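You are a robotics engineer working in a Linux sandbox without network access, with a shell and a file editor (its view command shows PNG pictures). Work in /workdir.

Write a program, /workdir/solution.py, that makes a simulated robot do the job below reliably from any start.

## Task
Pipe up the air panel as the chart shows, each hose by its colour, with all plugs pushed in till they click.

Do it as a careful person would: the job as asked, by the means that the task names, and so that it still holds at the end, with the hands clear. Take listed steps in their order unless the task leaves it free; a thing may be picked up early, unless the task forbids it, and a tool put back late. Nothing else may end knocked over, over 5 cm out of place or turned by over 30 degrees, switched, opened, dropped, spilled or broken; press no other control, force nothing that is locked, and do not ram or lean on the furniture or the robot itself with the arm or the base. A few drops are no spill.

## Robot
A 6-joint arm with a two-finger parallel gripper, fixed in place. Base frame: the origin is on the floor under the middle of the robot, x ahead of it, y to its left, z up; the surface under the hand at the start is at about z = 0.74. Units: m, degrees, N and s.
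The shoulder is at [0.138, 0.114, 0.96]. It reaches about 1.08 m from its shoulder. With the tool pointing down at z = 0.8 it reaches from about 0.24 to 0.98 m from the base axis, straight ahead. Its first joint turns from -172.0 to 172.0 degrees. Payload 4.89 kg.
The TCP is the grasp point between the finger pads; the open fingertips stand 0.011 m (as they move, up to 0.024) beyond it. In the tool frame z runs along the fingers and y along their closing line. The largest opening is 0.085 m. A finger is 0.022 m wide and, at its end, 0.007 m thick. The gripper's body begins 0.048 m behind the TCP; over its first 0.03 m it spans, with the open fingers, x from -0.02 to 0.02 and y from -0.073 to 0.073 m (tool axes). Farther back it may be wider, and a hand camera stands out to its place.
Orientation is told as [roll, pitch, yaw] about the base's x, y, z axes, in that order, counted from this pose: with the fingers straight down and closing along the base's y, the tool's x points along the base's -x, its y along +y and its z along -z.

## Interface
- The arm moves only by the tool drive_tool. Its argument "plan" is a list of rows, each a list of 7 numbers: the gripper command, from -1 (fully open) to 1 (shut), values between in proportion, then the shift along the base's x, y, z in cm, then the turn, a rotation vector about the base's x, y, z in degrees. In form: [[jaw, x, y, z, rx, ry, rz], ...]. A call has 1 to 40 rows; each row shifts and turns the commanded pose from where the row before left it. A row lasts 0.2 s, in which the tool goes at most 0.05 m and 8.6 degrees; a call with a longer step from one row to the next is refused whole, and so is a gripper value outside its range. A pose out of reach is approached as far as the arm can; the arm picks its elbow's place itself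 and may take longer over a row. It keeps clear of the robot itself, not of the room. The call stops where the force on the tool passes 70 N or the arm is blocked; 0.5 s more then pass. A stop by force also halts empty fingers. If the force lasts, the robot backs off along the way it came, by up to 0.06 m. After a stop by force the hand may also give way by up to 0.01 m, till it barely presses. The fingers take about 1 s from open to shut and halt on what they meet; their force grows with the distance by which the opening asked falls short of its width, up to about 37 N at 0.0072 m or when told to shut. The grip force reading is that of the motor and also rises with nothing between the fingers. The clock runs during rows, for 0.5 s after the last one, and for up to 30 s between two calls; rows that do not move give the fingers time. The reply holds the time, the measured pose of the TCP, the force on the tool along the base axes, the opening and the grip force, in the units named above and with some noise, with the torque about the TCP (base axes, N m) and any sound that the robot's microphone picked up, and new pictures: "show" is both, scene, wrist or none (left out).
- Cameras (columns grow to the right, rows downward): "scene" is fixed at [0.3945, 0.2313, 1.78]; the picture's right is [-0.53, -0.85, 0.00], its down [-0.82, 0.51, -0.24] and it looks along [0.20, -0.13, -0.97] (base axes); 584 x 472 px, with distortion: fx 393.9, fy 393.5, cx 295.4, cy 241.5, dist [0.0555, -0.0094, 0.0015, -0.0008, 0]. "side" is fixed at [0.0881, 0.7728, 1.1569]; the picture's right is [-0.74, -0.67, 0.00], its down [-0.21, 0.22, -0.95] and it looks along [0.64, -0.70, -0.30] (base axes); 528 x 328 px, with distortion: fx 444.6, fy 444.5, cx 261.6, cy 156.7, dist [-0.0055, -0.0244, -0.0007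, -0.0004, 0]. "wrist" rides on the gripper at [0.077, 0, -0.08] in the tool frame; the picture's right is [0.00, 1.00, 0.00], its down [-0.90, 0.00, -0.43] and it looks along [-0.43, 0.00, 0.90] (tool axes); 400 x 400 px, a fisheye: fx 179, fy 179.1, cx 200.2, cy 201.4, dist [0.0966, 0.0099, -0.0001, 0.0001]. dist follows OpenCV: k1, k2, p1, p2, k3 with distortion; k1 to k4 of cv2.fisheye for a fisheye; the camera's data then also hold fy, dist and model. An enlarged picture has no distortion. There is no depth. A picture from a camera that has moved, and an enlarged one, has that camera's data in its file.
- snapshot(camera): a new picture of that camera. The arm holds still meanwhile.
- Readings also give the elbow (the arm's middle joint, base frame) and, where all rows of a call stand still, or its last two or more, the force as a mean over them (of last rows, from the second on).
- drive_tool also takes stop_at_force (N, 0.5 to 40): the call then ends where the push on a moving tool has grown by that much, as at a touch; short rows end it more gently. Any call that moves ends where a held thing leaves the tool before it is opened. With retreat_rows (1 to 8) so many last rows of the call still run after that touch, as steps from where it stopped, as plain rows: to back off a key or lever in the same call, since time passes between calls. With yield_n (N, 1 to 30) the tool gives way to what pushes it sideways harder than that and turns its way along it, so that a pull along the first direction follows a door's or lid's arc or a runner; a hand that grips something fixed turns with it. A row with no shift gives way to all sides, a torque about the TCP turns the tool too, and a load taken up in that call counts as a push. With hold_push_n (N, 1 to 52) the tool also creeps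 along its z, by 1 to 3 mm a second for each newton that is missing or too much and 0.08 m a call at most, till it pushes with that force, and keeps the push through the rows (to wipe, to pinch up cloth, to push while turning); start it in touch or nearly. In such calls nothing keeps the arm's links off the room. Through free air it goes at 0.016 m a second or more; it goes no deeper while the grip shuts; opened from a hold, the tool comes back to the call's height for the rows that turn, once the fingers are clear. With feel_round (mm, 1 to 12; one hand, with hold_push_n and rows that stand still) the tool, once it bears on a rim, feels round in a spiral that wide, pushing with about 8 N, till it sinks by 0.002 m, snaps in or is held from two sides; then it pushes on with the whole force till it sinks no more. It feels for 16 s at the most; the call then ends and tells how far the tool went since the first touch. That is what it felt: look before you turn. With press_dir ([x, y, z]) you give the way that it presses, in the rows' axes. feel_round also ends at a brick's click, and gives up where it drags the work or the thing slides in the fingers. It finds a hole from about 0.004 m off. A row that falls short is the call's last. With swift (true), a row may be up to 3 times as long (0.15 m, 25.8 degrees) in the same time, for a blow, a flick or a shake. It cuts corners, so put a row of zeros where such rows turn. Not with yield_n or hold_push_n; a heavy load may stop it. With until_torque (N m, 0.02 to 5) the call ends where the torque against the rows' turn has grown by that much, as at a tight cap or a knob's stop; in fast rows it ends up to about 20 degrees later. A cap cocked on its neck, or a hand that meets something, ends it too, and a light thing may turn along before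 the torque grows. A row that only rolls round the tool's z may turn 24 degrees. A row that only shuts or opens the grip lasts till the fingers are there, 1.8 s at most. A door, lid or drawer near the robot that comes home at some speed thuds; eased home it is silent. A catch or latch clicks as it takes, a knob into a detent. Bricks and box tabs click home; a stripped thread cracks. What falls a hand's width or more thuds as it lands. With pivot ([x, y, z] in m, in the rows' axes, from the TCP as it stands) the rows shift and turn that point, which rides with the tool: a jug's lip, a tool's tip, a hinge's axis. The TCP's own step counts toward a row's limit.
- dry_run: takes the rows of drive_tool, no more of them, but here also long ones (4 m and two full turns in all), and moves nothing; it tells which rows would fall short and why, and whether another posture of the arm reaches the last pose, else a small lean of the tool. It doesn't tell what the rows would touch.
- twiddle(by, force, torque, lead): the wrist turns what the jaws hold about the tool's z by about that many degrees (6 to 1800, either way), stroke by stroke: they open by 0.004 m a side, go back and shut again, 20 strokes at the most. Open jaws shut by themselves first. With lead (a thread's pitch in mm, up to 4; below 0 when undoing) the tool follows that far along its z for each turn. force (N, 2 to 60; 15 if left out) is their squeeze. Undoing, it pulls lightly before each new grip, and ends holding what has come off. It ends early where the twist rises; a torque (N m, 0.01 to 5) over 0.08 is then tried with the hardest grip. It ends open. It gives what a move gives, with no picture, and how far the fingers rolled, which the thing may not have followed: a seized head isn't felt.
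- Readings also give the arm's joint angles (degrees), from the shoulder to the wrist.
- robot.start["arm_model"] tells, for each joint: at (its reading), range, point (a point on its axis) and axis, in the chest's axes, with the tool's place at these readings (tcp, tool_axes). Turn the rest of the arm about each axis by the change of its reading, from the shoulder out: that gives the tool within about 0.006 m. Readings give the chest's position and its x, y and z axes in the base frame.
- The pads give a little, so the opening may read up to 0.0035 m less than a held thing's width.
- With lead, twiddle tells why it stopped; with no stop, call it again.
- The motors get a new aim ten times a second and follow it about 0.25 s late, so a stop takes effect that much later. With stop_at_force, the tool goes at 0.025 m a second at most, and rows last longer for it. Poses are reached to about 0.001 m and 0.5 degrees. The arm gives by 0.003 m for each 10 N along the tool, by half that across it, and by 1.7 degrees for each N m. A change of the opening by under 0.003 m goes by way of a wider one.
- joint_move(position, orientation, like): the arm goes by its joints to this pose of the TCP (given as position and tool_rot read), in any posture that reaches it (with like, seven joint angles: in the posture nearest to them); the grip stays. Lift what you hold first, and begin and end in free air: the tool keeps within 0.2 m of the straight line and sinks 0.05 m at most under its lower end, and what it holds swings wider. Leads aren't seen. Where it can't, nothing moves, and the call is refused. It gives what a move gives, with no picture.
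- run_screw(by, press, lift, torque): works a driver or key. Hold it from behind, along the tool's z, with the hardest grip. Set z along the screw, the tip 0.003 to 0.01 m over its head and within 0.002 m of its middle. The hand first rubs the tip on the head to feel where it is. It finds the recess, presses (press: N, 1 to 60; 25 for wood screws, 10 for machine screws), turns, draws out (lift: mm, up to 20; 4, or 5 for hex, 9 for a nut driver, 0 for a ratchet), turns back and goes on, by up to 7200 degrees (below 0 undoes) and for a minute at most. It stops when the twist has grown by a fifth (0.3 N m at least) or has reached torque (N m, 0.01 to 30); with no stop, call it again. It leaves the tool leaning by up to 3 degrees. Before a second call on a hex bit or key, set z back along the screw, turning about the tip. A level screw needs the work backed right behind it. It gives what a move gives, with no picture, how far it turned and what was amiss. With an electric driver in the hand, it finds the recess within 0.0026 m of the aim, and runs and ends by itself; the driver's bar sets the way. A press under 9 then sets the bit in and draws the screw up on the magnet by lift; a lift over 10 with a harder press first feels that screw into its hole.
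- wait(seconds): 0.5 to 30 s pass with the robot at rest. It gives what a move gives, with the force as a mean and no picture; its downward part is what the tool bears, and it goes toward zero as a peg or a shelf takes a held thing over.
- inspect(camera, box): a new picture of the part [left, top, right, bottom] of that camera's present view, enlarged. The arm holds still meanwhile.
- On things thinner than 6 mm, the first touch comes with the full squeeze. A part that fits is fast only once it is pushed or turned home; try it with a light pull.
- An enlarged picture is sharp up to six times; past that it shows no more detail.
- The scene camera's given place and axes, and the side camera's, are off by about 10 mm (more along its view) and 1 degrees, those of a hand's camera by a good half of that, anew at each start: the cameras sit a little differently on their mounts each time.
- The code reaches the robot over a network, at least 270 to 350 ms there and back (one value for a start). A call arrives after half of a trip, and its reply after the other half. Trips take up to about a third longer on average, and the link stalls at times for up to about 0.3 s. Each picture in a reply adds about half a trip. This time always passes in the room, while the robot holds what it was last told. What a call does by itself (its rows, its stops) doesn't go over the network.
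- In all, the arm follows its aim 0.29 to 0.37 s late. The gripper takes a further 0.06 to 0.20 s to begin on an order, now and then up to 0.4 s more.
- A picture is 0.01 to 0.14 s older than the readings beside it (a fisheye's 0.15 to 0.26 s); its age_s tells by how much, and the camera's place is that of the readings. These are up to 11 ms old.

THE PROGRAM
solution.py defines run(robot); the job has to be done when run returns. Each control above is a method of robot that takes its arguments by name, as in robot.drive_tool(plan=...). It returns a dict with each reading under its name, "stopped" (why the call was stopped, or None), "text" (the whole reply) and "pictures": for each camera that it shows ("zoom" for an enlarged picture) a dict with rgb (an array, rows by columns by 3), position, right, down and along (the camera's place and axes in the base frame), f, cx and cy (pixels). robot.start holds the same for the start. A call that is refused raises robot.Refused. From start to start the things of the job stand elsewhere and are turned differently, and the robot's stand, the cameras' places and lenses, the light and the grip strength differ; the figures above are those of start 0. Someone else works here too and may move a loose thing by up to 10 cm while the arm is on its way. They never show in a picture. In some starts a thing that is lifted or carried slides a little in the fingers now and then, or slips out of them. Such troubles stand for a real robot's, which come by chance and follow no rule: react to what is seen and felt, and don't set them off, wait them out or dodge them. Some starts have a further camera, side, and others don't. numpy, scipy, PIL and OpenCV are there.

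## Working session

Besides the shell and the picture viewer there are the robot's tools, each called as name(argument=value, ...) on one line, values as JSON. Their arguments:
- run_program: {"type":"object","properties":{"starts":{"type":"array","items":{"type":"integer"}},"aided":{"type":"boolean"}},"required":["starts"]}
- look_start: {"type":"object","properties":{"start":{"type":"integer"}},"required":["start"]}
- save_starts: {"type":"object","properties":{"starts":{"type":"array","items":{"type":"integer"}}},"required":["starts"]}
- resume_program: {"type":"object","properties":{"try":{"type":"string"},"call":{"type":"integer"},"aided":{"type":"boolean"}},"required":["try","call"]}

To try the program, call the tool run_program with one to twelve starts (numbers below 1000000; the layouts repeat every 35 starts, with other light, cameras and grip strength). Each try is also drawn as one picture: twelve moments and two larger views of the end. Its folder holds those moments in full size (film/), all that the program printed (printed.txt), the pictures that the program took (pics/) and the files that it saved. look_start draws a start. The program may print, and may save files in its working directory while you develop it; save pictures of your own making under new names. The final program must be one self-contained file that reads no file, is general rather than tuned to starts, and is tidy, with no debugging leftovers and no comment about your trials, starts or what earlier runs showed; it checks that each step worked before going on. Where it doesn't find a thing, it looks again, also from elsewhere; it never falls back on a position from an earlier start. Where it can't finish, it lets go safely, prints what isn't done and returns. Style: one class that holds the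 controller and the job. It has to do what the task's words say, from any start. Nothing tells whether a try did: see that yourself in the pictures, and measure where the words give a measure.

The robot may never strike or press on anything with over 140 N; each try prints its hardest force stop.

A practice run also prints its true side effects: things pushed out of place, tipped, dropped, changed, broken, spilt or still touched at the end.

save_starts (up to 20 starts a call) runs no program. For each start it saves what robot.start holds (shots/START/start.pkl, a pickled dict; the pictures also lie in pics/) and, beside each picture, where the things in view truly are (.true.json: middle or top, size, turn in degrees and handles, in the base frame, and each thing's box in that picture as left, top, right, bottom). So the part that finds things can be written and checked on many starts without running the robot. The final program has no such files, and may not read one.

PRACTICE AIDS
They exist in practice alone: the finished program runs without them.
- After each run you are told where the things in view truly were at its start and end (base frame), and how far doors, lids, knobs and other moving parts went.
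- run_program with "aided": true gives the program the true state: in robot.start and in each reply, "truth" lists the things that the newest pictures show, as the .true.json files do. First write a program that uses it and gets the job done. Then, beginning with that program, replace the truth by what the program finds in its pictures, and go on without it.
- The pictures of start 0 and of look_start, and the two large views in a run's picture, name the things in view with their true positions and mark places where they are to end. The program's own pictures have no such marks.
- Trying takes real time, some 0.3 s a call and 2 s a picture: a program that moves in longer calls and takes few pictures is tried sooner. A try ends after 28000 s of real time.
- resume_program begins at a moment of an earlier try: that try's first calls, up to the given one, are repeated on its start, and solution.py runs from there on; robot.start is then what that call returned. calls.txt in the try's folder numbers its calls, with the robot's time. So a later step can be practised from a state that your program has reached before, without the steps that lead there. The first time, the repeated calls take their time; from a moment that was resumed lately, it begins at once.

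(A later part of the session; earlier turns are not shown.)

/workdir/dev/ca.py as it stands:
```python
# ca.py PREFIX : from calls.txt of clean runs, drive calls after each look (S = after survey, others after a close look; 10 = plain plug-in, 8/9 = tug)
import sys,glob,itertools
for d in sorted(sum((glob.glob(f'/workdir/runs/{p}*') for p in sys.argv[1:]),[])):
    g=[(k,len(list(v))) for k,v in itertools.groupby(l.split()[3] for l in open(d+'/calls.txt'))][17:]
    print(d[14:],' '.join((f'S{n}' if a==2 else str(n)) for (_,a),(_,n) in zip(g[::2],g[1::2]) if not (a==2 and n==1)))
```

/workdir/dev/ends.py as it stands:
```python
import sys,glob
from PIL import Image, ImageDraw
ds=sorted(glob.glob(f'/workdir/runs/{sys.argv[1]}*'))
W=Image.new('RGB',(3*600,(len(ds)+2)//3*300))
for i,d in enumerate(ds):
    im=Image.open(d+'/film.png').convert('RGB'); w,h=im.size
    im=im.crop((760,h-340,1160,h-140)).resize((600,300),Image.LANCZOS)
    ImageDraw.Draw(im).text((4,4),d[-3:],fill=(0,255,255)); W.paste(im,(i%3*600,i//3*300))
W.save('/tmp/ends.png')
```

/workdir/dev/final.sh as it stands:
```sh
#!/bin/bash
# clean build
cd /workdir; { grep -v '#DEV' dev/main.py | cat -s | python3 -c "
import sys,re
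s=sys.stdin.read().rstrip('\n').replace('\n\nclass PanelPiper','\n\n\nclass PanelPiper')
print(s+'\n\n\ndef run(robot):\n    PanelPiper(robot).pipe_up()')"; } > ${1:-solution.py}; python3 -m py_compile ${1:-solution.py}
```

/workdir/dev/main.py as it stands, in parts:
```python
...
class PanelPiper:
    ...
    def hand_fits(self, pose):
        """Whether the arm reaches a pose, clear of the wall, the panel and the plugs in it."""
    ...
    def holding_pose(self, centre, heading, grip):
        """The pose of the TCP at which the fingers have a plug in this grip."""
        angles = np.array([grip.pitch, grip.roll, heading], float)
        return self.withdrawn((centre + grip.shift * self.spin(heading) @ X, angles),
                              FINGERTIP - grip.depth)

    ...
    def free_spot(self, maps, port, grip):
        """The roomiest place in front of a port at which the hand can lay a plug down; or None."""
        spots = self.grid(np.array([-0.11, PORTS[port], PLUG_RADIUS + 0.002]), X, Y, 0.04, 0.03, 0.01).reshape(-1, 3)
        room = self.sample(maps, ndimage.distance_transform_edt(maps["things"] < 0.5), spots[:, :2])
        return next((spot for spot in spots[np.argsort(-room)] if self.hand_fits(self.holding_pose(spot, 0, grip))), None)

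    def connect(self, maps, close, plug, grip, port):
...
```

run_program(starts=[631,634,643,645,646,647,648,649,650,651,652,653])

```text
start 631: the program ran to its end; ended at 553 s after 209 calls; force stops 0; side effects: none; picture: runs/042_start631/film.png
truly, at the start (base frame, m): black air hose middle [0.568, 0.541, 0.742]; black hose plug middle [0.536, 0.407, 0.747], turned 6.0 degrees; black hose plug middle [0.592, 0.405, 0.747], turned 8.0 degrees; black air hose middle [0.657, 0.54, 0.742]; black hose plug middle [0.629, 0.405, 0.747], turned 7.0 degrees; black hose plug middle [0.685, 0.404, 0.747], turned 10.0 degrees; blue air hose middle [0.505, -0.045, 0.737]; blue hose plug middle [0.548, 0.087, 0.747], turned 149.0 degrees; blue hose plug middle [0.596, 0.058, 0.747], turned 149.0 degrees; white air hose middle [0.629, 0.169, 0.743]; white hose plug middle [0.596, 0.227, 0.747], turned 13.0 degrees; white hose plug middle [0.642, 0.259, 0.747], turned -136.0 degrees; blue air hose middle [0.702, 0.023, 0.742]; blue hose plug middle [0.65, 0.152, 0.747], turned 7.0 degrees; blue hose plug middle [0.705, 0.162, 0.747], turned -155.0 degrees; red air hose middle [0.722, 0.382, 0.746]
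truly, at the end (base frame, m): black air hose middle [0.669, 0.456, 0.761]; black hose plug middle [0.774, 0.291, 0.78], turned -91.0 degrees; black hose plug middle [0.774, 0.62, 0.78], turned -90.0 degrees; black air hose middle [0.649, 0.439, 0.756]; black hose plug middle [0.774, 0.333, 0.78], turned -83.0 degrees; black hose plug middle [0.774, 0.545, 0.78], turned -70.0 degrees; blue air hose middle [0.7, 0.077, 0.77]; blue hose plug middle [0.774, -0.095, 0.78], turned 90.0 degrees; blue hose plug middle [0.774, 0.249, 0.78], turned 86.0 degrees; white air hose middle [0.704, 0.162, 0.763]; white hose plug middle [0.774, 0.207, 0.78], turned 79.0 degrees; white hose plug middle [0.774, 0.085, 0.78], turned -57.0 degrees; blue air hose middle [0.645, 0.085, 0.756]; blue hose plug middle [0.774, 0.165, 0.78], turned -75.0 degrees; blue hose plug middle [0.774, 0.01, 0.78], turned 80.0 degrees; red air hose middle [0.719, 0.413, 0.758]
All hoses are plugged in.

start 634: the program ran to its end; ended at 582 s after 221 calls; force stops 0; side effects: none; picture: runs/042_start634/film.png
truly, at the start (base frame, m): black air hose middle [0.554, 0.494, 0.742]; black hose plug middle [0.518, 0.36, 0.747], turned 4.0 degrees; black hose plug middle [0.574, 0.357, 0.747], turned 6.0 degrees; black air hose middle [0.707, 0.596, 0.742]; black hose plug middle [0.659, 0.466, 0.747], turned -1.0 degrees; black hose plug middle [0.714, 0.458, 0.747], turned 1.0 degrees; blue air hose middle [0.478, -0.049, 0.742]; blue hose plug middle [0.507, 0.087, 0.747], turned 157.0 degrees; blue hose plug middle [0.558, 0.064, 0.747], turned 157.0 degrees; white air hose middle [0.524, 0.166, 0.743]; white hose plug middle [0.525, 0.253, 0.747], turned -73.0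 degrees; white hose plug middle [0.578, 0.234, 0.747], turned -139.0 degrees; blue air hose middle [0.596, -0.016, 0.742]; blue hose plug middle [0.657, 0.109, 0.747], turned 154.0 degrees; blue hose plug middle [0.701, 0.074, 0.747], turned 151.0 degrees; red air hose middle [0.661, 0.347, 0.746]
truly, at the end (base frame, m): black air hose middle [0.619, 0.408, 0.763]; black hose plug middle [0.724, 0.241, 0.78], turned -85.0 degrees; black hose plug middle [0.724, 0.57, 0.78], turned 88.0 degrees; black air hose middle [0.603, 0.391, 0.757]; black hose plug middle [0.724, 0.283, 0.78], turned 166.0 degrees; black hose plug middle [0.724, 0.495, 0.78], turned 95.0 degrees; blue air hose middle [0.624, 0.026, 0.76]; blue hose plug middle [0.724, 0.199, 0.78], turned 91.0 degrees; blue hose plug middle [0.724, -0.145, 0.78], turned 89.0 degrees; white air hose middle [0.646, 0.096, 0.77]; white hose plug middle [0.724, 0.157, 0.78], turned -91.0 degrees; white hose plug middle [0.724, 0.035, 0.78], turned 93.0 degrees; blue air hose middle [0.594, 0.039, 0.756]; blue hose plug middle [0.724, 0.115, 0.78], turned 95.0 degrees; blue hose plug middle [0.724, -0.04, 0.78], turned -92.0 degrees; red air hose middle [0.669, 0.363, 0.756]
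All hoses are plugged in.

start 643: the program ran to its end; ended at 564 s after 216 calls; force stops 0; side effects: none; picture: runs/042_start643/film.png
truly, at the start (base frame, m): black air hose middle [0.513, 0.453, 0.74]; black hose plug middle [0.545, 0.318, 0.747], turned -153.0 degrees; black hose plug middle [0.595, 0.343, 0.747], turned -154.0 degrees; black air hose middle [0.73, 0.456, 0.742]; black hose plug middle [0.713, 0.319, 0.747], turned 163.0 degrees; black hose plug middle [0.769, 0.323, 0.747], turned 12.0 degrees; blue air hose middle [0.603, -0.162, 0.742]; blue hose plug middle [0.534, -0.042, 0.747], turned -151.0 degrees; blue hose plug middle [0.588, -0.025, 0.747], turned -152.0 degrees; white air hose middle [0.552, 0.052, 0.743]; white hose plug middle [0.58, 0.134, 0.747], turned -91.0 degrees; white hose plug middle [0.625, 0.099, 0.747], turned -156.0 degrees; blue air hose middle [0.678, -0.058, 0.742]; blue hose plug middle [0.688, 0.08, 0.747], turned 175.0 degrees; blue hose plug middle [0.742, 0.065, 0.747], turned 174.0 degrees; red air hose middle [0.723, 0.287, 0.746]
truly, at the end (base frame, m): black air hose middle [0.649, 0.339, 0.758]; black hose plug middle [0.774, 0.233, 0.78], turned -91.0 degrees; black hose plug middle [0.774, 0.445, 0.78], turned -90.0 degrees; black air hose middle [0.67, 0.356, 0.761]; black hose plug middle [0.774, 0.191, 0.78], turned -87.0 degrees; black hose plug middle [0.774, 0.52, 0.78], turned 53.0 degrees; blue air hose middle [0.673, -0.023, 0.762]; blue hose plug middle [0.774, 0.149, 0.78], turned 90.0 degrees; blue hose plug middle [0.774, -0.195, 0.78], turned 94.0 degrees; white air hose middle [0.696, 0.045, 0.767]; white hose plug middle [0.774, 0.107, 0.78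], turned 89.0 degrees; white hose plug middle [0.774, -0.015, 0.78], turned 96.0 degrees; blue air hose middle [0.645, -0.02, 0.755]; blue hose plug middle [0.774, 0.065, 0.78], turned 102.0 degrees; blue hose plug middle [0.774, -0.09, 0.78], turned -92.0 degrees; red air hose middle [0.723, 0.305, 0.755]
All hoses are plugged in.

start 645: the program ran to its end; ended at 555 s after 207 calls; force stops 0; side effects: none; picture: runs/042_start645/film.png
truly, at the start (base frame, m): black air hose middle [0.529, 0.557, 0.742]; black hose plug middle [0.489, 0.417, 0.747], turned 168.0 degrees; black hose plug middle [0.568, 0.428, 0.747], turned -7.0 degrees; black air hose middle [0.573, 0.468, 0.743]; black hose plug middle [0.611, 0.333, 0.747], turned -146.0 degrees; black hose plug middle [0.661, 0.365, 0.747], turned -160.0 degrees; blue air hose middle [0.547, -0.23, 0.742]; blue hose plug middle [0.513, -0.096, 0.747], turned -167.0 degrees; blue hose plug middle [0.569, -0.093, 0.747], turned -168.0 degrees; white air hose middle [0.536, 0.147, 0.743]; white hose plug middle [0.532, 0.234, 0.747], turned -69.0 degrees; white hose plug middle [0.586, 0.219, 0.747], turned -134.0 degrees; blue air hose middle [0.644, -0.207, 0.742]; blue hose plug middle [0.651, -0.068, 0.747], turned 176.0 degrees; blue hose plug middle [0.705, -0.083, 0.747], turned 175.0 degrees; red air hose middle [0.671, 0.285, 0.746]
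truly, at the end (base frame, m): black air hose middle [0.619, 0.359, 0.763]; black hose plug middle [0.724, 0.191, 0.78], turned 85.0 degrees; black hose plug middle [0.724, 0.52, 0.78], turned 91.0 degrees; black air hose middle [0.603, 0.348, 0.756]; black hose plug middle [0.724, 0.233, 0.78], turned -91.0 degrees; black hose plug middle [0.724, 0.445, 0.78], turned -92.0 degrees; blue air hose middle [0.623, -0.023, 0.766]; blue hose plug middle [0.723, 0.149, 0.781], turned -74.0 degrees; blue hose plug middle [0.724, -0.195, 0.78], turned 94.0 degrees; white air hose middle [0.646, 0.045, 0.768]; white hose plug middle [0.724, 0.107, 0.78], turned 89.0 degrees; white hose plug middle [0.724, -0.015, 0.78], turned -92.0 degrees; blue air hose middle [0.594, -0.013, 0.758]; blue hose plug middle [0.724, 0.065, 0.78], turned -122.0 degrees; blue hose plug middle [0.724, -0.09, 0.78], turned -92.0 degrees; red air hose middle [0.669, 0.313, 0.757]
All hoses are plugged in.

start 646: the program ran to its end; ended at 603 s after 223 calls; force stops 0; side effects: none; picture: runs/042_start646/film.png
truly, at the start (base frame, m): black air hose middle [0.599, 0.507, 0.742]; black hose plug middle [0.581, 0.37, 0.747], turned 12.0 degrees; black hose plug middle [0.637, 0.374, 0.747], turned 14.0 degrees; black air hose middle [0.785, 0.514, 0.742]; black hose plug middle [0.704, 0.405, 0.747], turned -28.0 degrees; black hose plug middle [0.752, 0.377, 0.747], turned -25.0 degrees; blue air hose middle [0.671, -0.106, 0.743]; blue hose plug middle [0.609, 0.022, 0.747], turned 169.0 degrees; blue hose plug middle [0.673, 0.03, 0.747], turned 9.0 degrees; white air hose middle [0.692, 0.191, 0.743]; white hose plug middle [0.635, 0.257, 0.747], turned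 -37.0 degrees; white hose plug middle [0.687, 0.278, 0.747], turned -106.0 degrees; blue air hose middle [0.674, -0.016, 0.744]; blue hose plug middle [0.689, 0.123, 0.747], turned 162.0 degrees; blue hose plug middle [0.739, 0.104, 0.747], turned 159.0 degrees; red air hose middle [0.763, 0.341, 0.746]
truly, at the end (base frame, m): black air hose middle [0.719, 0.407, 0.772]; black hose plug middle [0.824, 0.241, 0.78], turned -92.0 degrees; black hose plug middle [0.824, 0.57, 0.78], turned -91.0 degrees; black air hose middle [0.703, 0.394, 0.771]; black hose plug middle [0.824, 0.283, 0.78], turned -90.0 degrees; black hose plug middle [0.824, 0.495, 0.78], turned -88.0 degrees; blue air hose middle [0.724, 0.027, 0.761]; blue hose plug middle [0.824, 0.199, 0.78], turned 85.0 degrees; blue hose plug middle [0.824, -0.145, 0.78], turned -92.0 degrees; white air hose middle [0.747, 0.096, 0.764]; white hose plug middle [0.824, 0.157, 0.78], turned 90.0 degrees; white hose plug middle [0.824, 0.035, 0.78], turned -91.0 degrees; blue air hose middle [0.696, 0.026, 0.754]; blue hose plug middle [0.824, 0.115, 0.78], turned -137.0 degrees; blue hose plug middle [0.824, -0.04, 0.78], turned 91.0 degrees; red air hose middle [0.769, 0.363, 0.757]
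All hoses are plugged in.

start 647: the program ran to its end; ended at 534 s after 195 calls; force stops 0; side effects: none; picture: runs/042_start647/film.png
truly, at the start (base frame, m): black air hose middle [0.655, 0.643, 0.742]; black hose plug middle [0.593, 0.52, 0.747], turned -8.0 degrees; black hose plug middle [0.647, 0.505, 0.747], turned -6.0 degrees; black air hose middle [0.782, 0.62, 0.742]; black hose plug middle [0.701, 0.508, 0.747], turned -17.0 degrees; black hose plug middle [0.752, 0.485, 0.747], turned -15.0 degrees; blue air hose middle [0.693, 0.043, 0.742]; blue hose plug middle [0.706, 0.16, 0.747], turned -158.0 degrees; blue hose plug middle [0.761, 0.168, 0.747], turned -162.0 degrees; white air hose middle [0.661, 0.295, 0.743]; white hose plug middle [0.598, 0.356, 0.747], turned -26.0 degrees; white hose plug middle [0.648, 0.382, 0.747], turned -92.0 degrees; blue air hose middle [0.788, -0.085, 0.742]; blue hose plug middle [0.718, 0.032, 0.747], turned -128.0 degrees; blue hose plug middle [0.769, 0.055, 0.747], turned -152.0 degrees; red air hose middle [0.756, 0.385, 0.746]
truly, at the end (base frame, m): black air hose middle [0.72, 0.457, 0.76]; black hose plug middle [0.824, 0.291, 0.78], turned -93.0 degrees; black hose plug middle [0.824, 0.62, 0.78], turned -92.0 degrees; black air hose middle [0.7, 0.441, 0.755]; black hose plug middle [0.824, 0.333, 0.78], turned -92.0 degrees; black hose plug middle [0.824, 0.545, 0.78], turned -92.0 degrees; blue air hose middle [0.729, 0.082, 0.758]; blue hose plug middle [0.824, 0.249, 0.78], turned 103.0 degrees; blue hose plug middle [0.824, -0.095, 0.78], turned 97.0 degrees; white air hose middle [0.746, 0.145, 0.768]; white hose plug middle [0.824, 0.207, 0.78],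 turned 90.0 degrees; white hose plug middle [0.824, 0.085, 0.78], turned 103.0 degrees; blue air hose middle [0.706, 0.086, 0.757]; blue hose plug middle [0.824, 0.01, 0.78], turned -101.0 degrees; blue hose plug middle [0.824, 0.164, 0.78], turned -95.0 degrees; red air hose middle [0.768, 0.412, 0.759]
All hoses are plugged in.

start 648: the program ran to its end; ended at 610 s after 231 calls; force stops 0; side effects: none; picture: runs/042_start648/film.png
truly, at the start (base frame, m): black air hose middle [0.67, 0.729, 0.743]; black hose plug middle [0.68, 0.59, 0.747], turned 28.0 degrees; black hose plug middle [0.733, 0.606, 0.747], turned -120.0 degrees; black air hose middle [0.727, 0.582, 0.742]; black hose plug middle [0.642, 0.473, 0.747], turned -14.0 degrees; black hose plug middle [0.692, 0.448, 0.747], turned -7.0 degrees; blue air hose middle [0.526, 0.071, 0.742]; blue hose plug middle [0.547, 0.208, 0.747], turned 162.0 degrees; blue hose plug middle [0.6, 0.189, 0.747], turned 171.0 degrees; white air hose middle [0.588, 0.231, 0.743]; white hose plug middle [0.554, 0.297, 0.747], turned -26.0 degrees; white hose plug middle [0.609, 0.295, 0.747], turned -162.0 degrees; blue air hose middle [0.755, -0.055, 0.742]; blue hose plug middle [0.695, 0.058, 0.747], turned -138.0 degrees; blue hose plug middle [0.743, 0.088, 0.747], turned -141.0 degrees; red air hose middle [0.716, 0.438, 0.746]
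truly, at the end (base frame, m): black air hose middle [0.67, 0.507, 0.76]; black hose plug middle [0.774, 0.341, 0.78], turned -94.0 degrees; black hose plug middle [0.774, 0.67, 0.78], turned -92.0 degrees; black air hose middle [0.65, 0.49, 0.755]; black hose plug middle [0.774, 0.383, 0.78], turned -95.0 degrees; black hose plug middle [0.774, 0.595, 0.78], turned -90.0 degrees; blue air hose middle [0.673, 0.127, 0.764]; blue hose plug middle [0.774, 0.299, 0.78], turned 91.0 degrees; blue hose plug middle [0.774, -0.045, 0.78], turned 113.0 degrees; white air hose middle [0.709, 0.198, 0.769]; white hose plug middle [0.774, 0.257, 0.78], turned 92.0 degrees; white hose plug middle [0.774, 0.135, 0.78], turned 90.0 degrees; blue air hose middle [0.645, 0.152, 0.756]; blue hose plug middle [0.774, 0.215, 0.78], turned -91.0 degrees; blue hose plug middle [0.774, 0.06, 0.78], turned -90.0 degrees; red air hose middle [0.719, 0.464, 0.757]
All hoses are plugged in.

start 649: the program ran to its end; ended at 564 s after 209 calls; force stops 0; side effects: none; picture: runs/042_start649/film.png
truly, at the start (base frame, m): black air hose middle [0.497, 0.673, 0.742]; black hose plug middle [0.516, 0.536, 0.747], turned 26.0 degrees; black hose plug middle [0.569, 0.555, 0.747], turned 27.0 degrees; black air hose middle [0.552, 0.638, 0.743]; black hose plug middle [0.551, 0.523, 0.747], turned 31.0 degrees; black hose plug middle [0.617, 0.496, 0.747], turned 13.0 degrees; blue air hose middle [0.588, -0.083, 0.742]; blue hose plug middle [0.507, 0.048, 0.747], turned 22.0 degrees; blue hose plug middle [0.574, 0.035, 0.747], turned 28.0 degrees; white air hose middle [0.522, 0.288, 0.743]; white hose plug middle [0.478, 0.363, 0.747], turned -41.0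 degrees; white hose plug middle [0.532, 0.374, 0.747], turned -107.0 degrees; blue air hose middle [0.659, 0.025, 0.742]; blue hose plug middle [0.615, 0.156, 0.747], turned 1.0 degrees; blue hose plug middle [0.67, 0.164, 0.747], turned -173.0 degrees; red air hose middle [0.698, 0.405, 0.748]
truly, at the end (base frame, m): black air hose middle [0.619, 0.509, 0.763]; black hose plug middle [0.724, 0.341, 0.78], turned -135.0 degrees; black hose plug middle [0.724, 0.67, 0.78], turned -90.0 degrees; black air hose middle [0.602, 0.498, 0.757]; black hose plug middle [0.724, 0.383, 0.78], turned -90.0 degrees; black hose plug middle [0.724, 0.595, 0.78], turned 88.0 degrees; blue air hose middle [0.623, 0.127, 0.764]; blue hose plug middle [0.723, 0.299, 0.781], turned 29.0 degrees; blue hose plug middle [0.724, -0.045, 0.78], turned 103.0 degrees; white air hose middle [0.646, 0.195, 0.768]; white hose plug middle [0.724, 0.257, 0.78], turned 91.0 degrees; white hose plug middle [0.724, 0.135, 0.78], turned -96.0 degrees; blue air hose middle [0.594, 0.137, 0.755]; blue hose plug middle [0.724, 0.215, 0.78], turned 168.0 degrees; blue hose plug middle [0.724, 0.06, 0.78], turned -117.0 degrees; red air hose middle [0.668, 0.456, 0.761]
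All hoses are plugged in.

start 650: the program ran to its end; ended at 530 s after 203 calls; force stops 0; side effects: none; picture: runs/042_start650/film.png
truly, at the start (base frame, m): black air hose middle [0.697, 0.545, 0.742]; black hose plug middle [0.654, 0.413, 0.747], turned 1.0 degrees; black hose plug middle [0.71, 0.408, 0.747], turned 4.0 degrees; black air hose middle [0.777, 0.537, 0.742]; black hose plug middle [0.756, 0.4, 0.747], turned 10.0 degrees; black hose plug middle [0.812, 0.403, 0.747], turned 13.0 degrees; blue air hose middle [0.721, -0.066, 0.742]; blue hose plug middle [0.655, 0.054, 0.747], turned 12.0 degrees; blue hose plug middle [0.708, 0.073, 0.747], turned -13.0 degrees; white air hose middle [0.716, 0.234, 0.743]; white hose plug middle [0.695, 0.319, 0.747], turned -57.0 degrees; white hose plug middle [0.75, 0.314, 0.747], turned -123.0 degrees; blue air hose middle [0.812, -0.101, 0.742]; blue hose plug middle [0.781, 0.035, 0.747], turned -173.0 degrees; blue hose plug middle [0.837, 0.034, 0.747], turned -173.0 degrees; red air hose middle [0.822, 0.335, 0.746]
truly, at the end (base frame, m): black air hose middle [0.797, 0.406, 0.762]; black hose plug middle [0.873, 0.57, 0.779], turned -96.0 degrees; black hose plug middle [0.874, 0.241, 0.78], turned 89.0 degrees; black air hose middle [0.749, 0.39, 0.757]; black hose plug middle [0.874, 0.283, 0.78], turned -91.0 degrees; black hose plug middle [0.874, 0.495, 0.78], turned -90.0 degrees; blue air hose middle [0.773, 0.027, 0.762]; blue hose plug middle [0.874, 0.199, 0.78], turned 87.0 degrees; blue hose plug middle [0.874, -0.145, 0.78], turned -94.0 degrees; white air hose middle [0.795, 0.095, 0.77]; white hose plug middle [0.874, 0.157, 0.78], turned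 89.0 degrees; white hose plug middle [0.874, 0.035, 0.78], turned 86.0 degrees; blue air hose middle [0.744, 0.035, 0.755]; blue hose plug middle [0.874, 0.115, 0.78], turned 55.0 degrees; blue hose plug middle [0.874, -0.04, 0.78], turned -90.0 degrees; red air hose middle [0.819, 0.363, 0.756]
All hoses are plugged in.

start 651: the program ran to its end; ended at 588 s after 219 calls; force stops 0; side effects: none; picture: runs/042_start651/film.png
truly, at the start (base frame, m): black air hose middle [0.578, 0.537, 0.742]; black hose plug middle [0.507, 0.418, 0.747], turned 155.0 degrees; black hose plug middle [0.559, 0.4, 0.747], turned -6.0 degrees; black air hose middle [0.613, 0.572, 0.745]; black hose plug middle [0.618, 0.428, 0.747], turned 8.0 degrees; black hose plug middle [0.666, 0.452, 0.747], turned 122.0 degrees; blue air hose middle [0.535, -0.121, 0.742]; blue hose plug middle [0.487, 0.009, 0.747], turned -161.0 degrees; blue hose plug middle [0.542, 0.017, 0.747], turned -162.0 degrees; white air hose middle [0.511, 0.199, 0.743]; white hose plug middle [0.509, 0.286, 0.747], turned -70.0 degrees; white hose plug middle [0.562, 0.27, 0.747], turned -136.0 degrees; blue air hose middle [0.694, -0.019, 0.742]; blue hose plug middle [0.62, 0.088, 0.747], turned -137.0 degrees; blue hose plug middle [0.666, 0.121, 0.747], turned -139.0 degrees; red air hose middle [0.68, 0.318, 0.746]
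truly, at the end (base frame, m): black air hose middle [0.62, 0.405, 0.761]; black hose plug middle [0.724, 0.241, 0.78], turned 87.0 degrees; black hose plug middle [0.724, 0.57, 0.78], turned -100.0 degrees; black air hose middle [0.599, 0.39, 0.756]; black hose plug middle [0.724, 0.283, 0.78], turned -90.0 degrees; black hose plug middle [0.724, 0.495, 0.78], turned 117.0 degrees; blue air hose middle [0.624, 0.027, 0.762]; blue hose plug middle [0.724, 0.199, 0.78], turned 91.0 degrees; blue hose plug middle [0.724, -0.145, 0.78], turned 86.0 degrees; white air hose middle [0.645, 0.095, 0.77]; white hose plug middle [0.724, 0.157, 0.78], turned 88.0 degrees; white hose plug middle [0.724, 0.035, 0.78], turned -91.0 degrees; blue air hose middle [0.596, 0.051, 0.756]; blue hose plug middle [0.724, 0.115, 0.78], turned 90.0 degrees; blue hose plug middle [0.724, -0.04, 0.78], turned -91.0 degrees; red air hose middle [0.668, 0.361, 0.759]
All hoses are plugged in.

start 652: the program ran to its end; ended at 545 s after 195 calls; force stops 0; side effects: none; picture: runs/042_start652/film.png
truly, at the start (base frame, m): black air hose middle [0.607, 0.515, 0.743]; black hose plug middle [0.579, 0.378, 0.747], turned 14.0 degrees; black hose plug middle [0.639, 0.38, 0.748], turned -102.0 degrees; black air hose middle [0.657, 0.414, 0.742]; black hose plug middle [0.577, 0.3, 0.747], turned -7.0 degrees; black hose plug middle [0.63, 0.28, 0.747], turned 18.0 degrees; blue air hose middle [0.546, -0.156, 0.742]; blue hose plug middle [0.508, -0.023, 0.747], turned -165.0 degrees; blue hose plug middle [0.564, -0.019, 0.747], turned -166.0 degrees; white air hose middle [0.59, 0.126, 0.743]; white hose plug middle [0.564, 0.209, 0.747], turned -50.0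 degrees; white hose plug middle [0.62, 0.208, 0.747], turned -91.0 degrees; blue air hose middle [0.665, -0.212, 0.742]; blue hose plug middle [0.589, -0.097, 0.747], turned -148.0 degrees; blue hose plug middle [0.641, -0.076, 0.747], turned -149.0 degrees; red air hose middle [0.671, 0.218, 0.747]
truly, at the end (base frame, m): black air hose middle [0.602, 0.306, 0.757]; black hose plug middle [0.724, 0.183, 0.78], turned 86.0 degrees; black hose plug middle [0.724, 0.395, 0.78], turned 81.0 degrees; black air hose middle [0.625, 0.303, 0.762]; black hose plug middle [0.724, 0.141, 0.78], turned -65.0 degrees; black hose plug middle [0.724, 0.47, 0.78], turned 91.0 degrees; blue air hose middle [0.623, -0.073, 0.763]; blue hose plug middle [0.724, 0.099, 0.78], turned 89.0 degrees; blue hose plug middle [0.724, -0.245, 0.78], turned -93.0 degrees; white air hose middle [0.647, -0.005, 0.766]; white hose plug middle [0.724, 0.057, 0.78], turned 90.0 degrees; white hose plug middle [0.724, -0.065, 0.78], turned -83.0 degrees; blue air hose middle [0.594, -0.066, 0.756]; blue hose plug middle [0.724, 0.015, 0.78], turned 111.0 degrees; blue hose plug middle [0.724, -0.14, 0.78], turned -91.0 degrees; red air hose middle [0.696, 0.252, 0.76]
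All hoses are plugged in.

start 653: the program ran to its end; ended at 554 s after 195 calls; force stops 0; side effects: none; picture: runs/042_start653/film.png
truly, at the start (base frame, m): black air hose middle [0.718, 0.627, 0.742]; black hose plug middle [0.611, 0.54, 0.747], turned -32.0 degrees; black hose plug middle [0.654, 0.504, 0.747], turned -29.0 degrees; black air hose middle [0.685, 0.556, 0.745]; black hose plug middle [0.635, 0.429, 0.747], turned -3.0 degrees; black hose plug middle [0.69, 0.419, 0.747], turned -6.0 degrees; blue air hose middle [0.685, -0.089, 0.744]; blue hose plug middle [0.599, 0.017, 0.747], turned 24.0 degrees; blue hose plug middle [0.645, 0.045, 0.747], turned 23.0 degrees; white air hose middle [0.62, 0.189, 0.743]; white hose plug middle [0.578, 0.266, 0.747], turned -42.0 degrees; white hose plug middle [0.633, 0.276, 0.747], turned -108.0 degrees; blue air hose middle [0.678, -0.09, 0.744]; blue hose plug middle [0.725, 0.042, 0.747], turned 126.0 degrees; blue hose plug middle [0.765, 0.015, 0.747], turned 147.0 degrees; red air hose middle [0.763, 0.378, 0.746]
truly, at the end (base frame, m): black air hose middle [0.72, 0.457, 0.76]; black hose plug middle [0.824, 0.291, 0.78], turned 180.0 degrees; black hose plug middle [0.824, 0.62, 0.78], turned -91.0 degrees; black air hose middle [0.707, 0.443, 0.756]; black hose plug middle [0.824, 0.333, 0.78], turned -89.0 degrees; black hose plug middle [0.824, 0.545, 0.78], turned -91.0 degrees; blue air hose middle [0.723, 0.077, 0.764]; blue hose plug middle [0.824, 0.249, 0.78], turned 81.0 degrees; blue hose plug middle [0.824, -0.095, 0.78], turned -92.0 degrees; white air hose middle [0.746, 0.145, 0.767]; white hose plug middle [0.824, 0.207, 0.78], turned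 90.0 degrees; white hose plug middle [0.824, 0.085, 0.78], turned 81.0 degrees; blue air hose middle [0.694, 0.086, 0.757]; blue hose plug middle [0.824, 0.165, 0.78], turned -86.0 degrees; blue hose plug middle [0.824, 0.01, 0.78], turned 94.0 degrees; red air hose middle [0.768, 0.412, 0.759]
All hoses are plugged in.
```

```bash
cd /workdir; python3 dev/ends.py 042; python3 dev/ca.py 042; cd dev; python3 - <<'E'
s=open('main.py').read()
a="""        return next((spot for spot in spots[np.argsort(-room)] if self.hand_fits(self.holding_pose(spot, 0, grip))), None)
"""
b="""        roomiest = spots[np.argsort(-room)]
        return next((spot for spot in roomiest if self.hand_fits(self.holding_pose(spot, 0, grip))), None)
"""
assert s.count(a)==1
open('main.py','w').write(s.replace(a,b))
E
./final.sh /tmp/clean.py; python3 -m pyflakes /tmp/clean.py 2>&1 | head; grep -n "print(\|open(\|#" /tmp/clean.py | cut -c1-170
```

```text
042_start631 10 10 10 10 10 10 1 8 10 10 1 8 10 10 10
042_start634 1 8 10 10 8 10 10 10 10 10 10 1 8 10 10 10
042_start643 1 1 10 1 8 1 8 10 10 10 10 10 10 10 10 10 10
042_start645 10 10 8 10 10 10 10 10 10 1 8 10 10 10
042_start646 1 8 10 10 10 10 1 8 10 10 10 10 1 8 10 10 10
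042_start647 10 10 1 8 10 10 10 10 10 10 10 10 10
042_start648 10 8 10 8 10 10 10 10 8 10 10 10 10 1 8 10
042_start649 10 1 8 10 10 10 10 10 10 10 1 8 10 10 10
042_start650 10 6 10 10 10 10 10 10 10 1 6 10 10 10
042_start651 10 10 8 10 10 10 10 8 10 10 10 10 1 8 10
042_start652 10 10 1 8 10 10 10 10 10 10 10 10 10
042_start653 10 10 10 10 10 10 10 10 1 8 10 10 10
python3.13: No module named pyflakes
11:# The panel frame has its origin on the table under the mouth of port P, x into
12:# the sockets, y along the row of sockets and z up. Lengths are in metres.
20:# A wall stands to the right of the table; the forearm clears it with the wrist left of this.
23:# The chart: each hose from left to right. The red one comes fixed to the AIR unit.
32:# The long spans are closed last, so that they do not come to lie over loose plugs.
38:# A plug, measured from the middle of its sleeve.
41:# How it looks from above: a layer, a stretch along it and one across it (mm), and a weight.
47:# For a plug in a port: the mix of red, green and blue that shows its sleeve, and where that begins.
55:# The arm: where its first two axes meet, the links of its wrist and the length of the rest.
62:# A hose that rises to a port looks longer from above, by about this much.
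64:# The cost at which a traced way is no hose at all.
97:    # ---------------------------------------------------------------- frames
118:    # ---------------------------------------------------------------- motion
183:        # What the commanded pose has drifted by is taken out bit by bit.
199:    # --------------------------------------------------------------- cameras
266:    # ------------------------------------------------------------- the panel
372:    # ------------------------------------------------------- plugs and hoses
389:        # Black and white in turns leave a median as it is.
393:        # What is burnt out is whiter than it reads.
407:        # Shadows keep the warm tint of the table; black and bare metal lack it.
410:        # Right beside blue things a shadow lacks it too.
587:        # Ends i and j are partners in the pairing numbered (i xor j) - 1.
609:    # -------------------------------------------------------------- gripping
707:    # ------------------------------------------------- moving plugs into the open
719:            # Only next to the plug does the hose lie high enough for fingers that lean sideways.
735:        # A short end of hose carries the plug along stiffly, a long one tows it.
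750:            # Hoses that run side by side are told apart by their lengths once one is drawn along.
784:            # A plug that may lie under a hose is drawn out before it is lifted.
796:    # ----------------------------------------------------------- plugging in
820:        # A plug whose hose held its tail up was gripped nose down: a tilt about its collar levels it.
862:        # A plug whose nose lies under a hose is drawn out before it is lifted.
898:    # --------------------------------------------------------------- mending
951:    # --------------------------------------------------------------- the job
1007:        # A hose that is loose at both ends goes to its cylinder first, and to its valve after.
1057:                # The hose nearer to the panel takes the inner ports.
1061:                # A long hose that is carried out over a short one would wind round it.
1068:                # A plug too near to the panel for the hand comes out before a hose can shut it in.
1118:                print("The panel was not found.")
1120:            print(f"A call was refused: {refusal}")
1128:            print(f"Not done: the right hose is not fully home in {', '.join(missing)}.")
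1130:            print("All hoses are plugged in." if checked else "Not done: the last check of the plugs.")
```

View /tmp/ends.png

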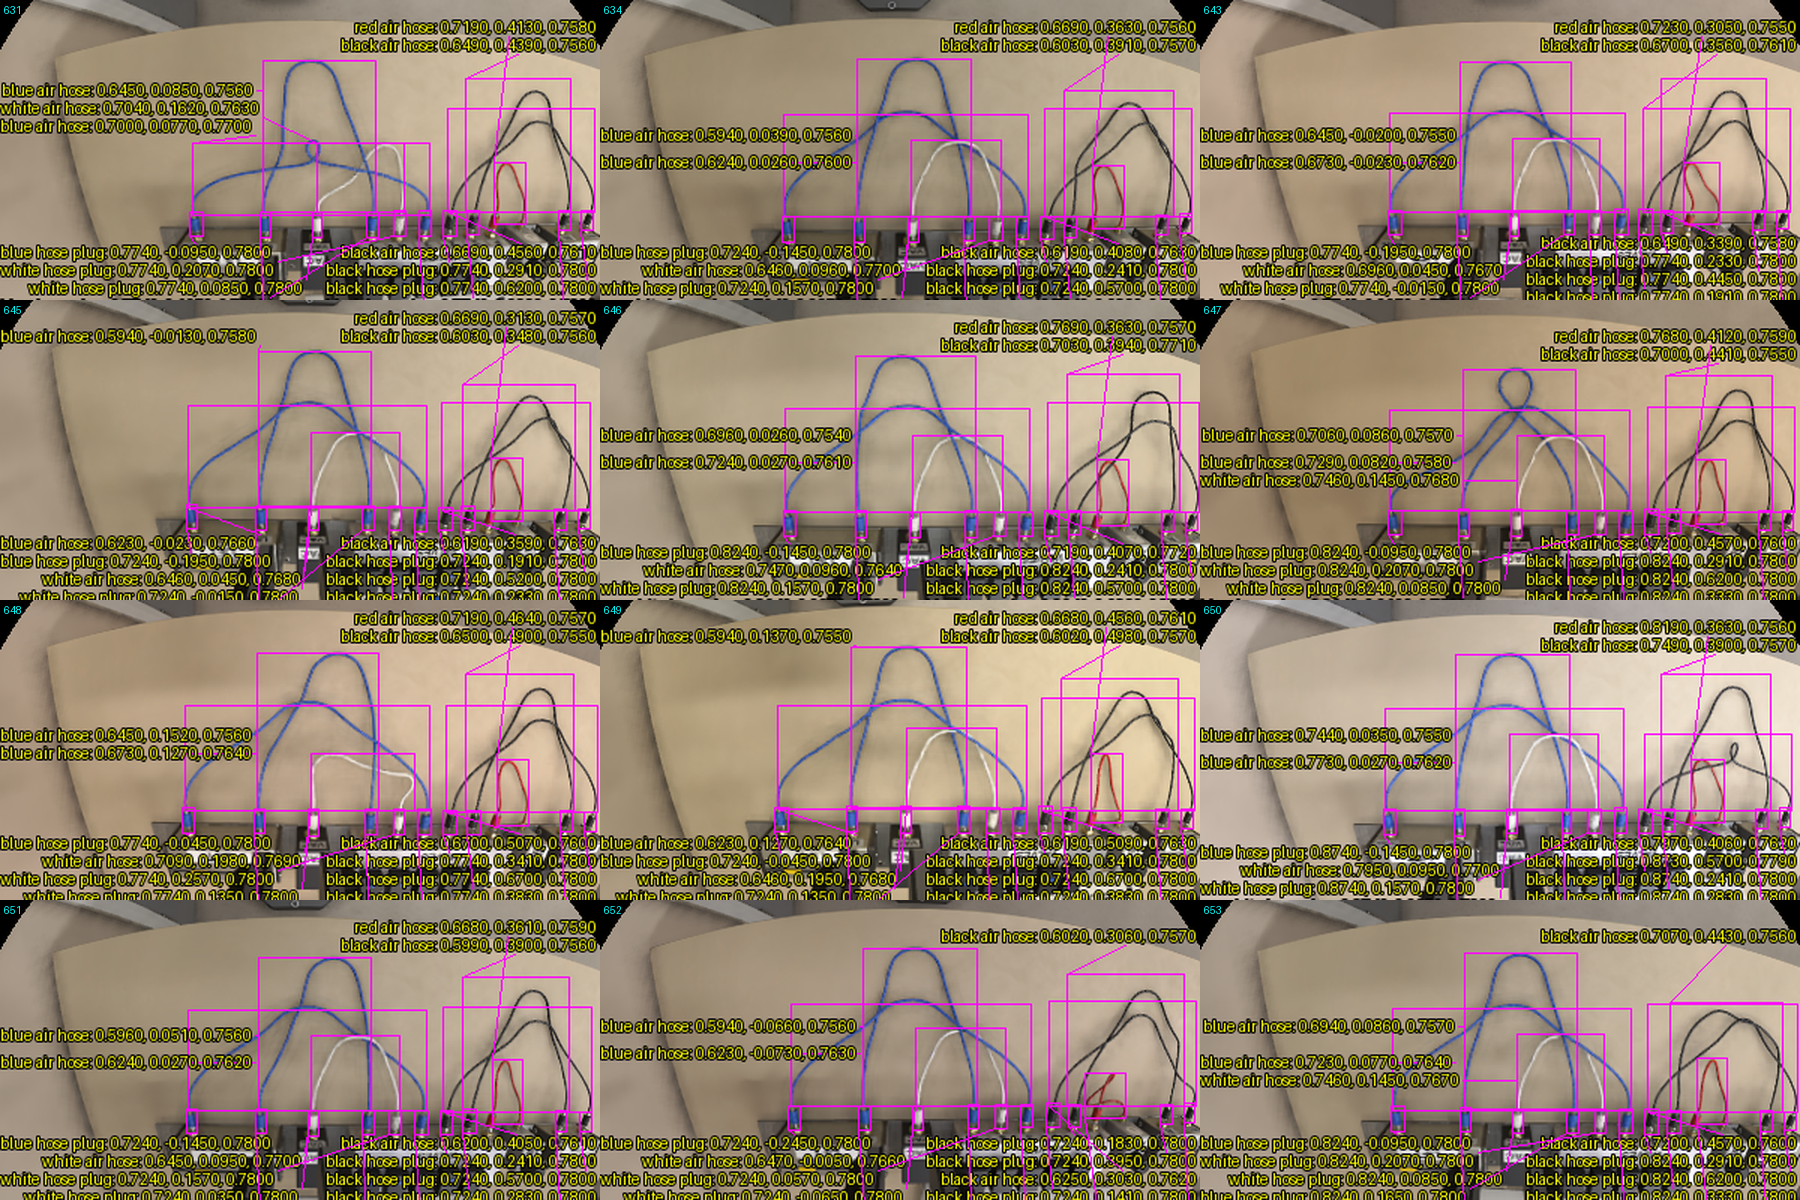

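```bash
cd /workdir/dev; cp main.py main_v16.py; ./final.sh; cp ../solution.py solution_final_v16.py; diff solution_final_v15.py ../solution.py
```

```text
851c851,852
<         return next((spot for spot in spots[np.argsort(-room)] if self.hand_fits(self.holding_pose(spot, 0, grip))), None)
---
>         roomiest = spots[np.argsort(-room)]
>         return next((spot for spot in roomiest if self.hand_fits(self.holding_pose(spot, 0, grip))), None)
```

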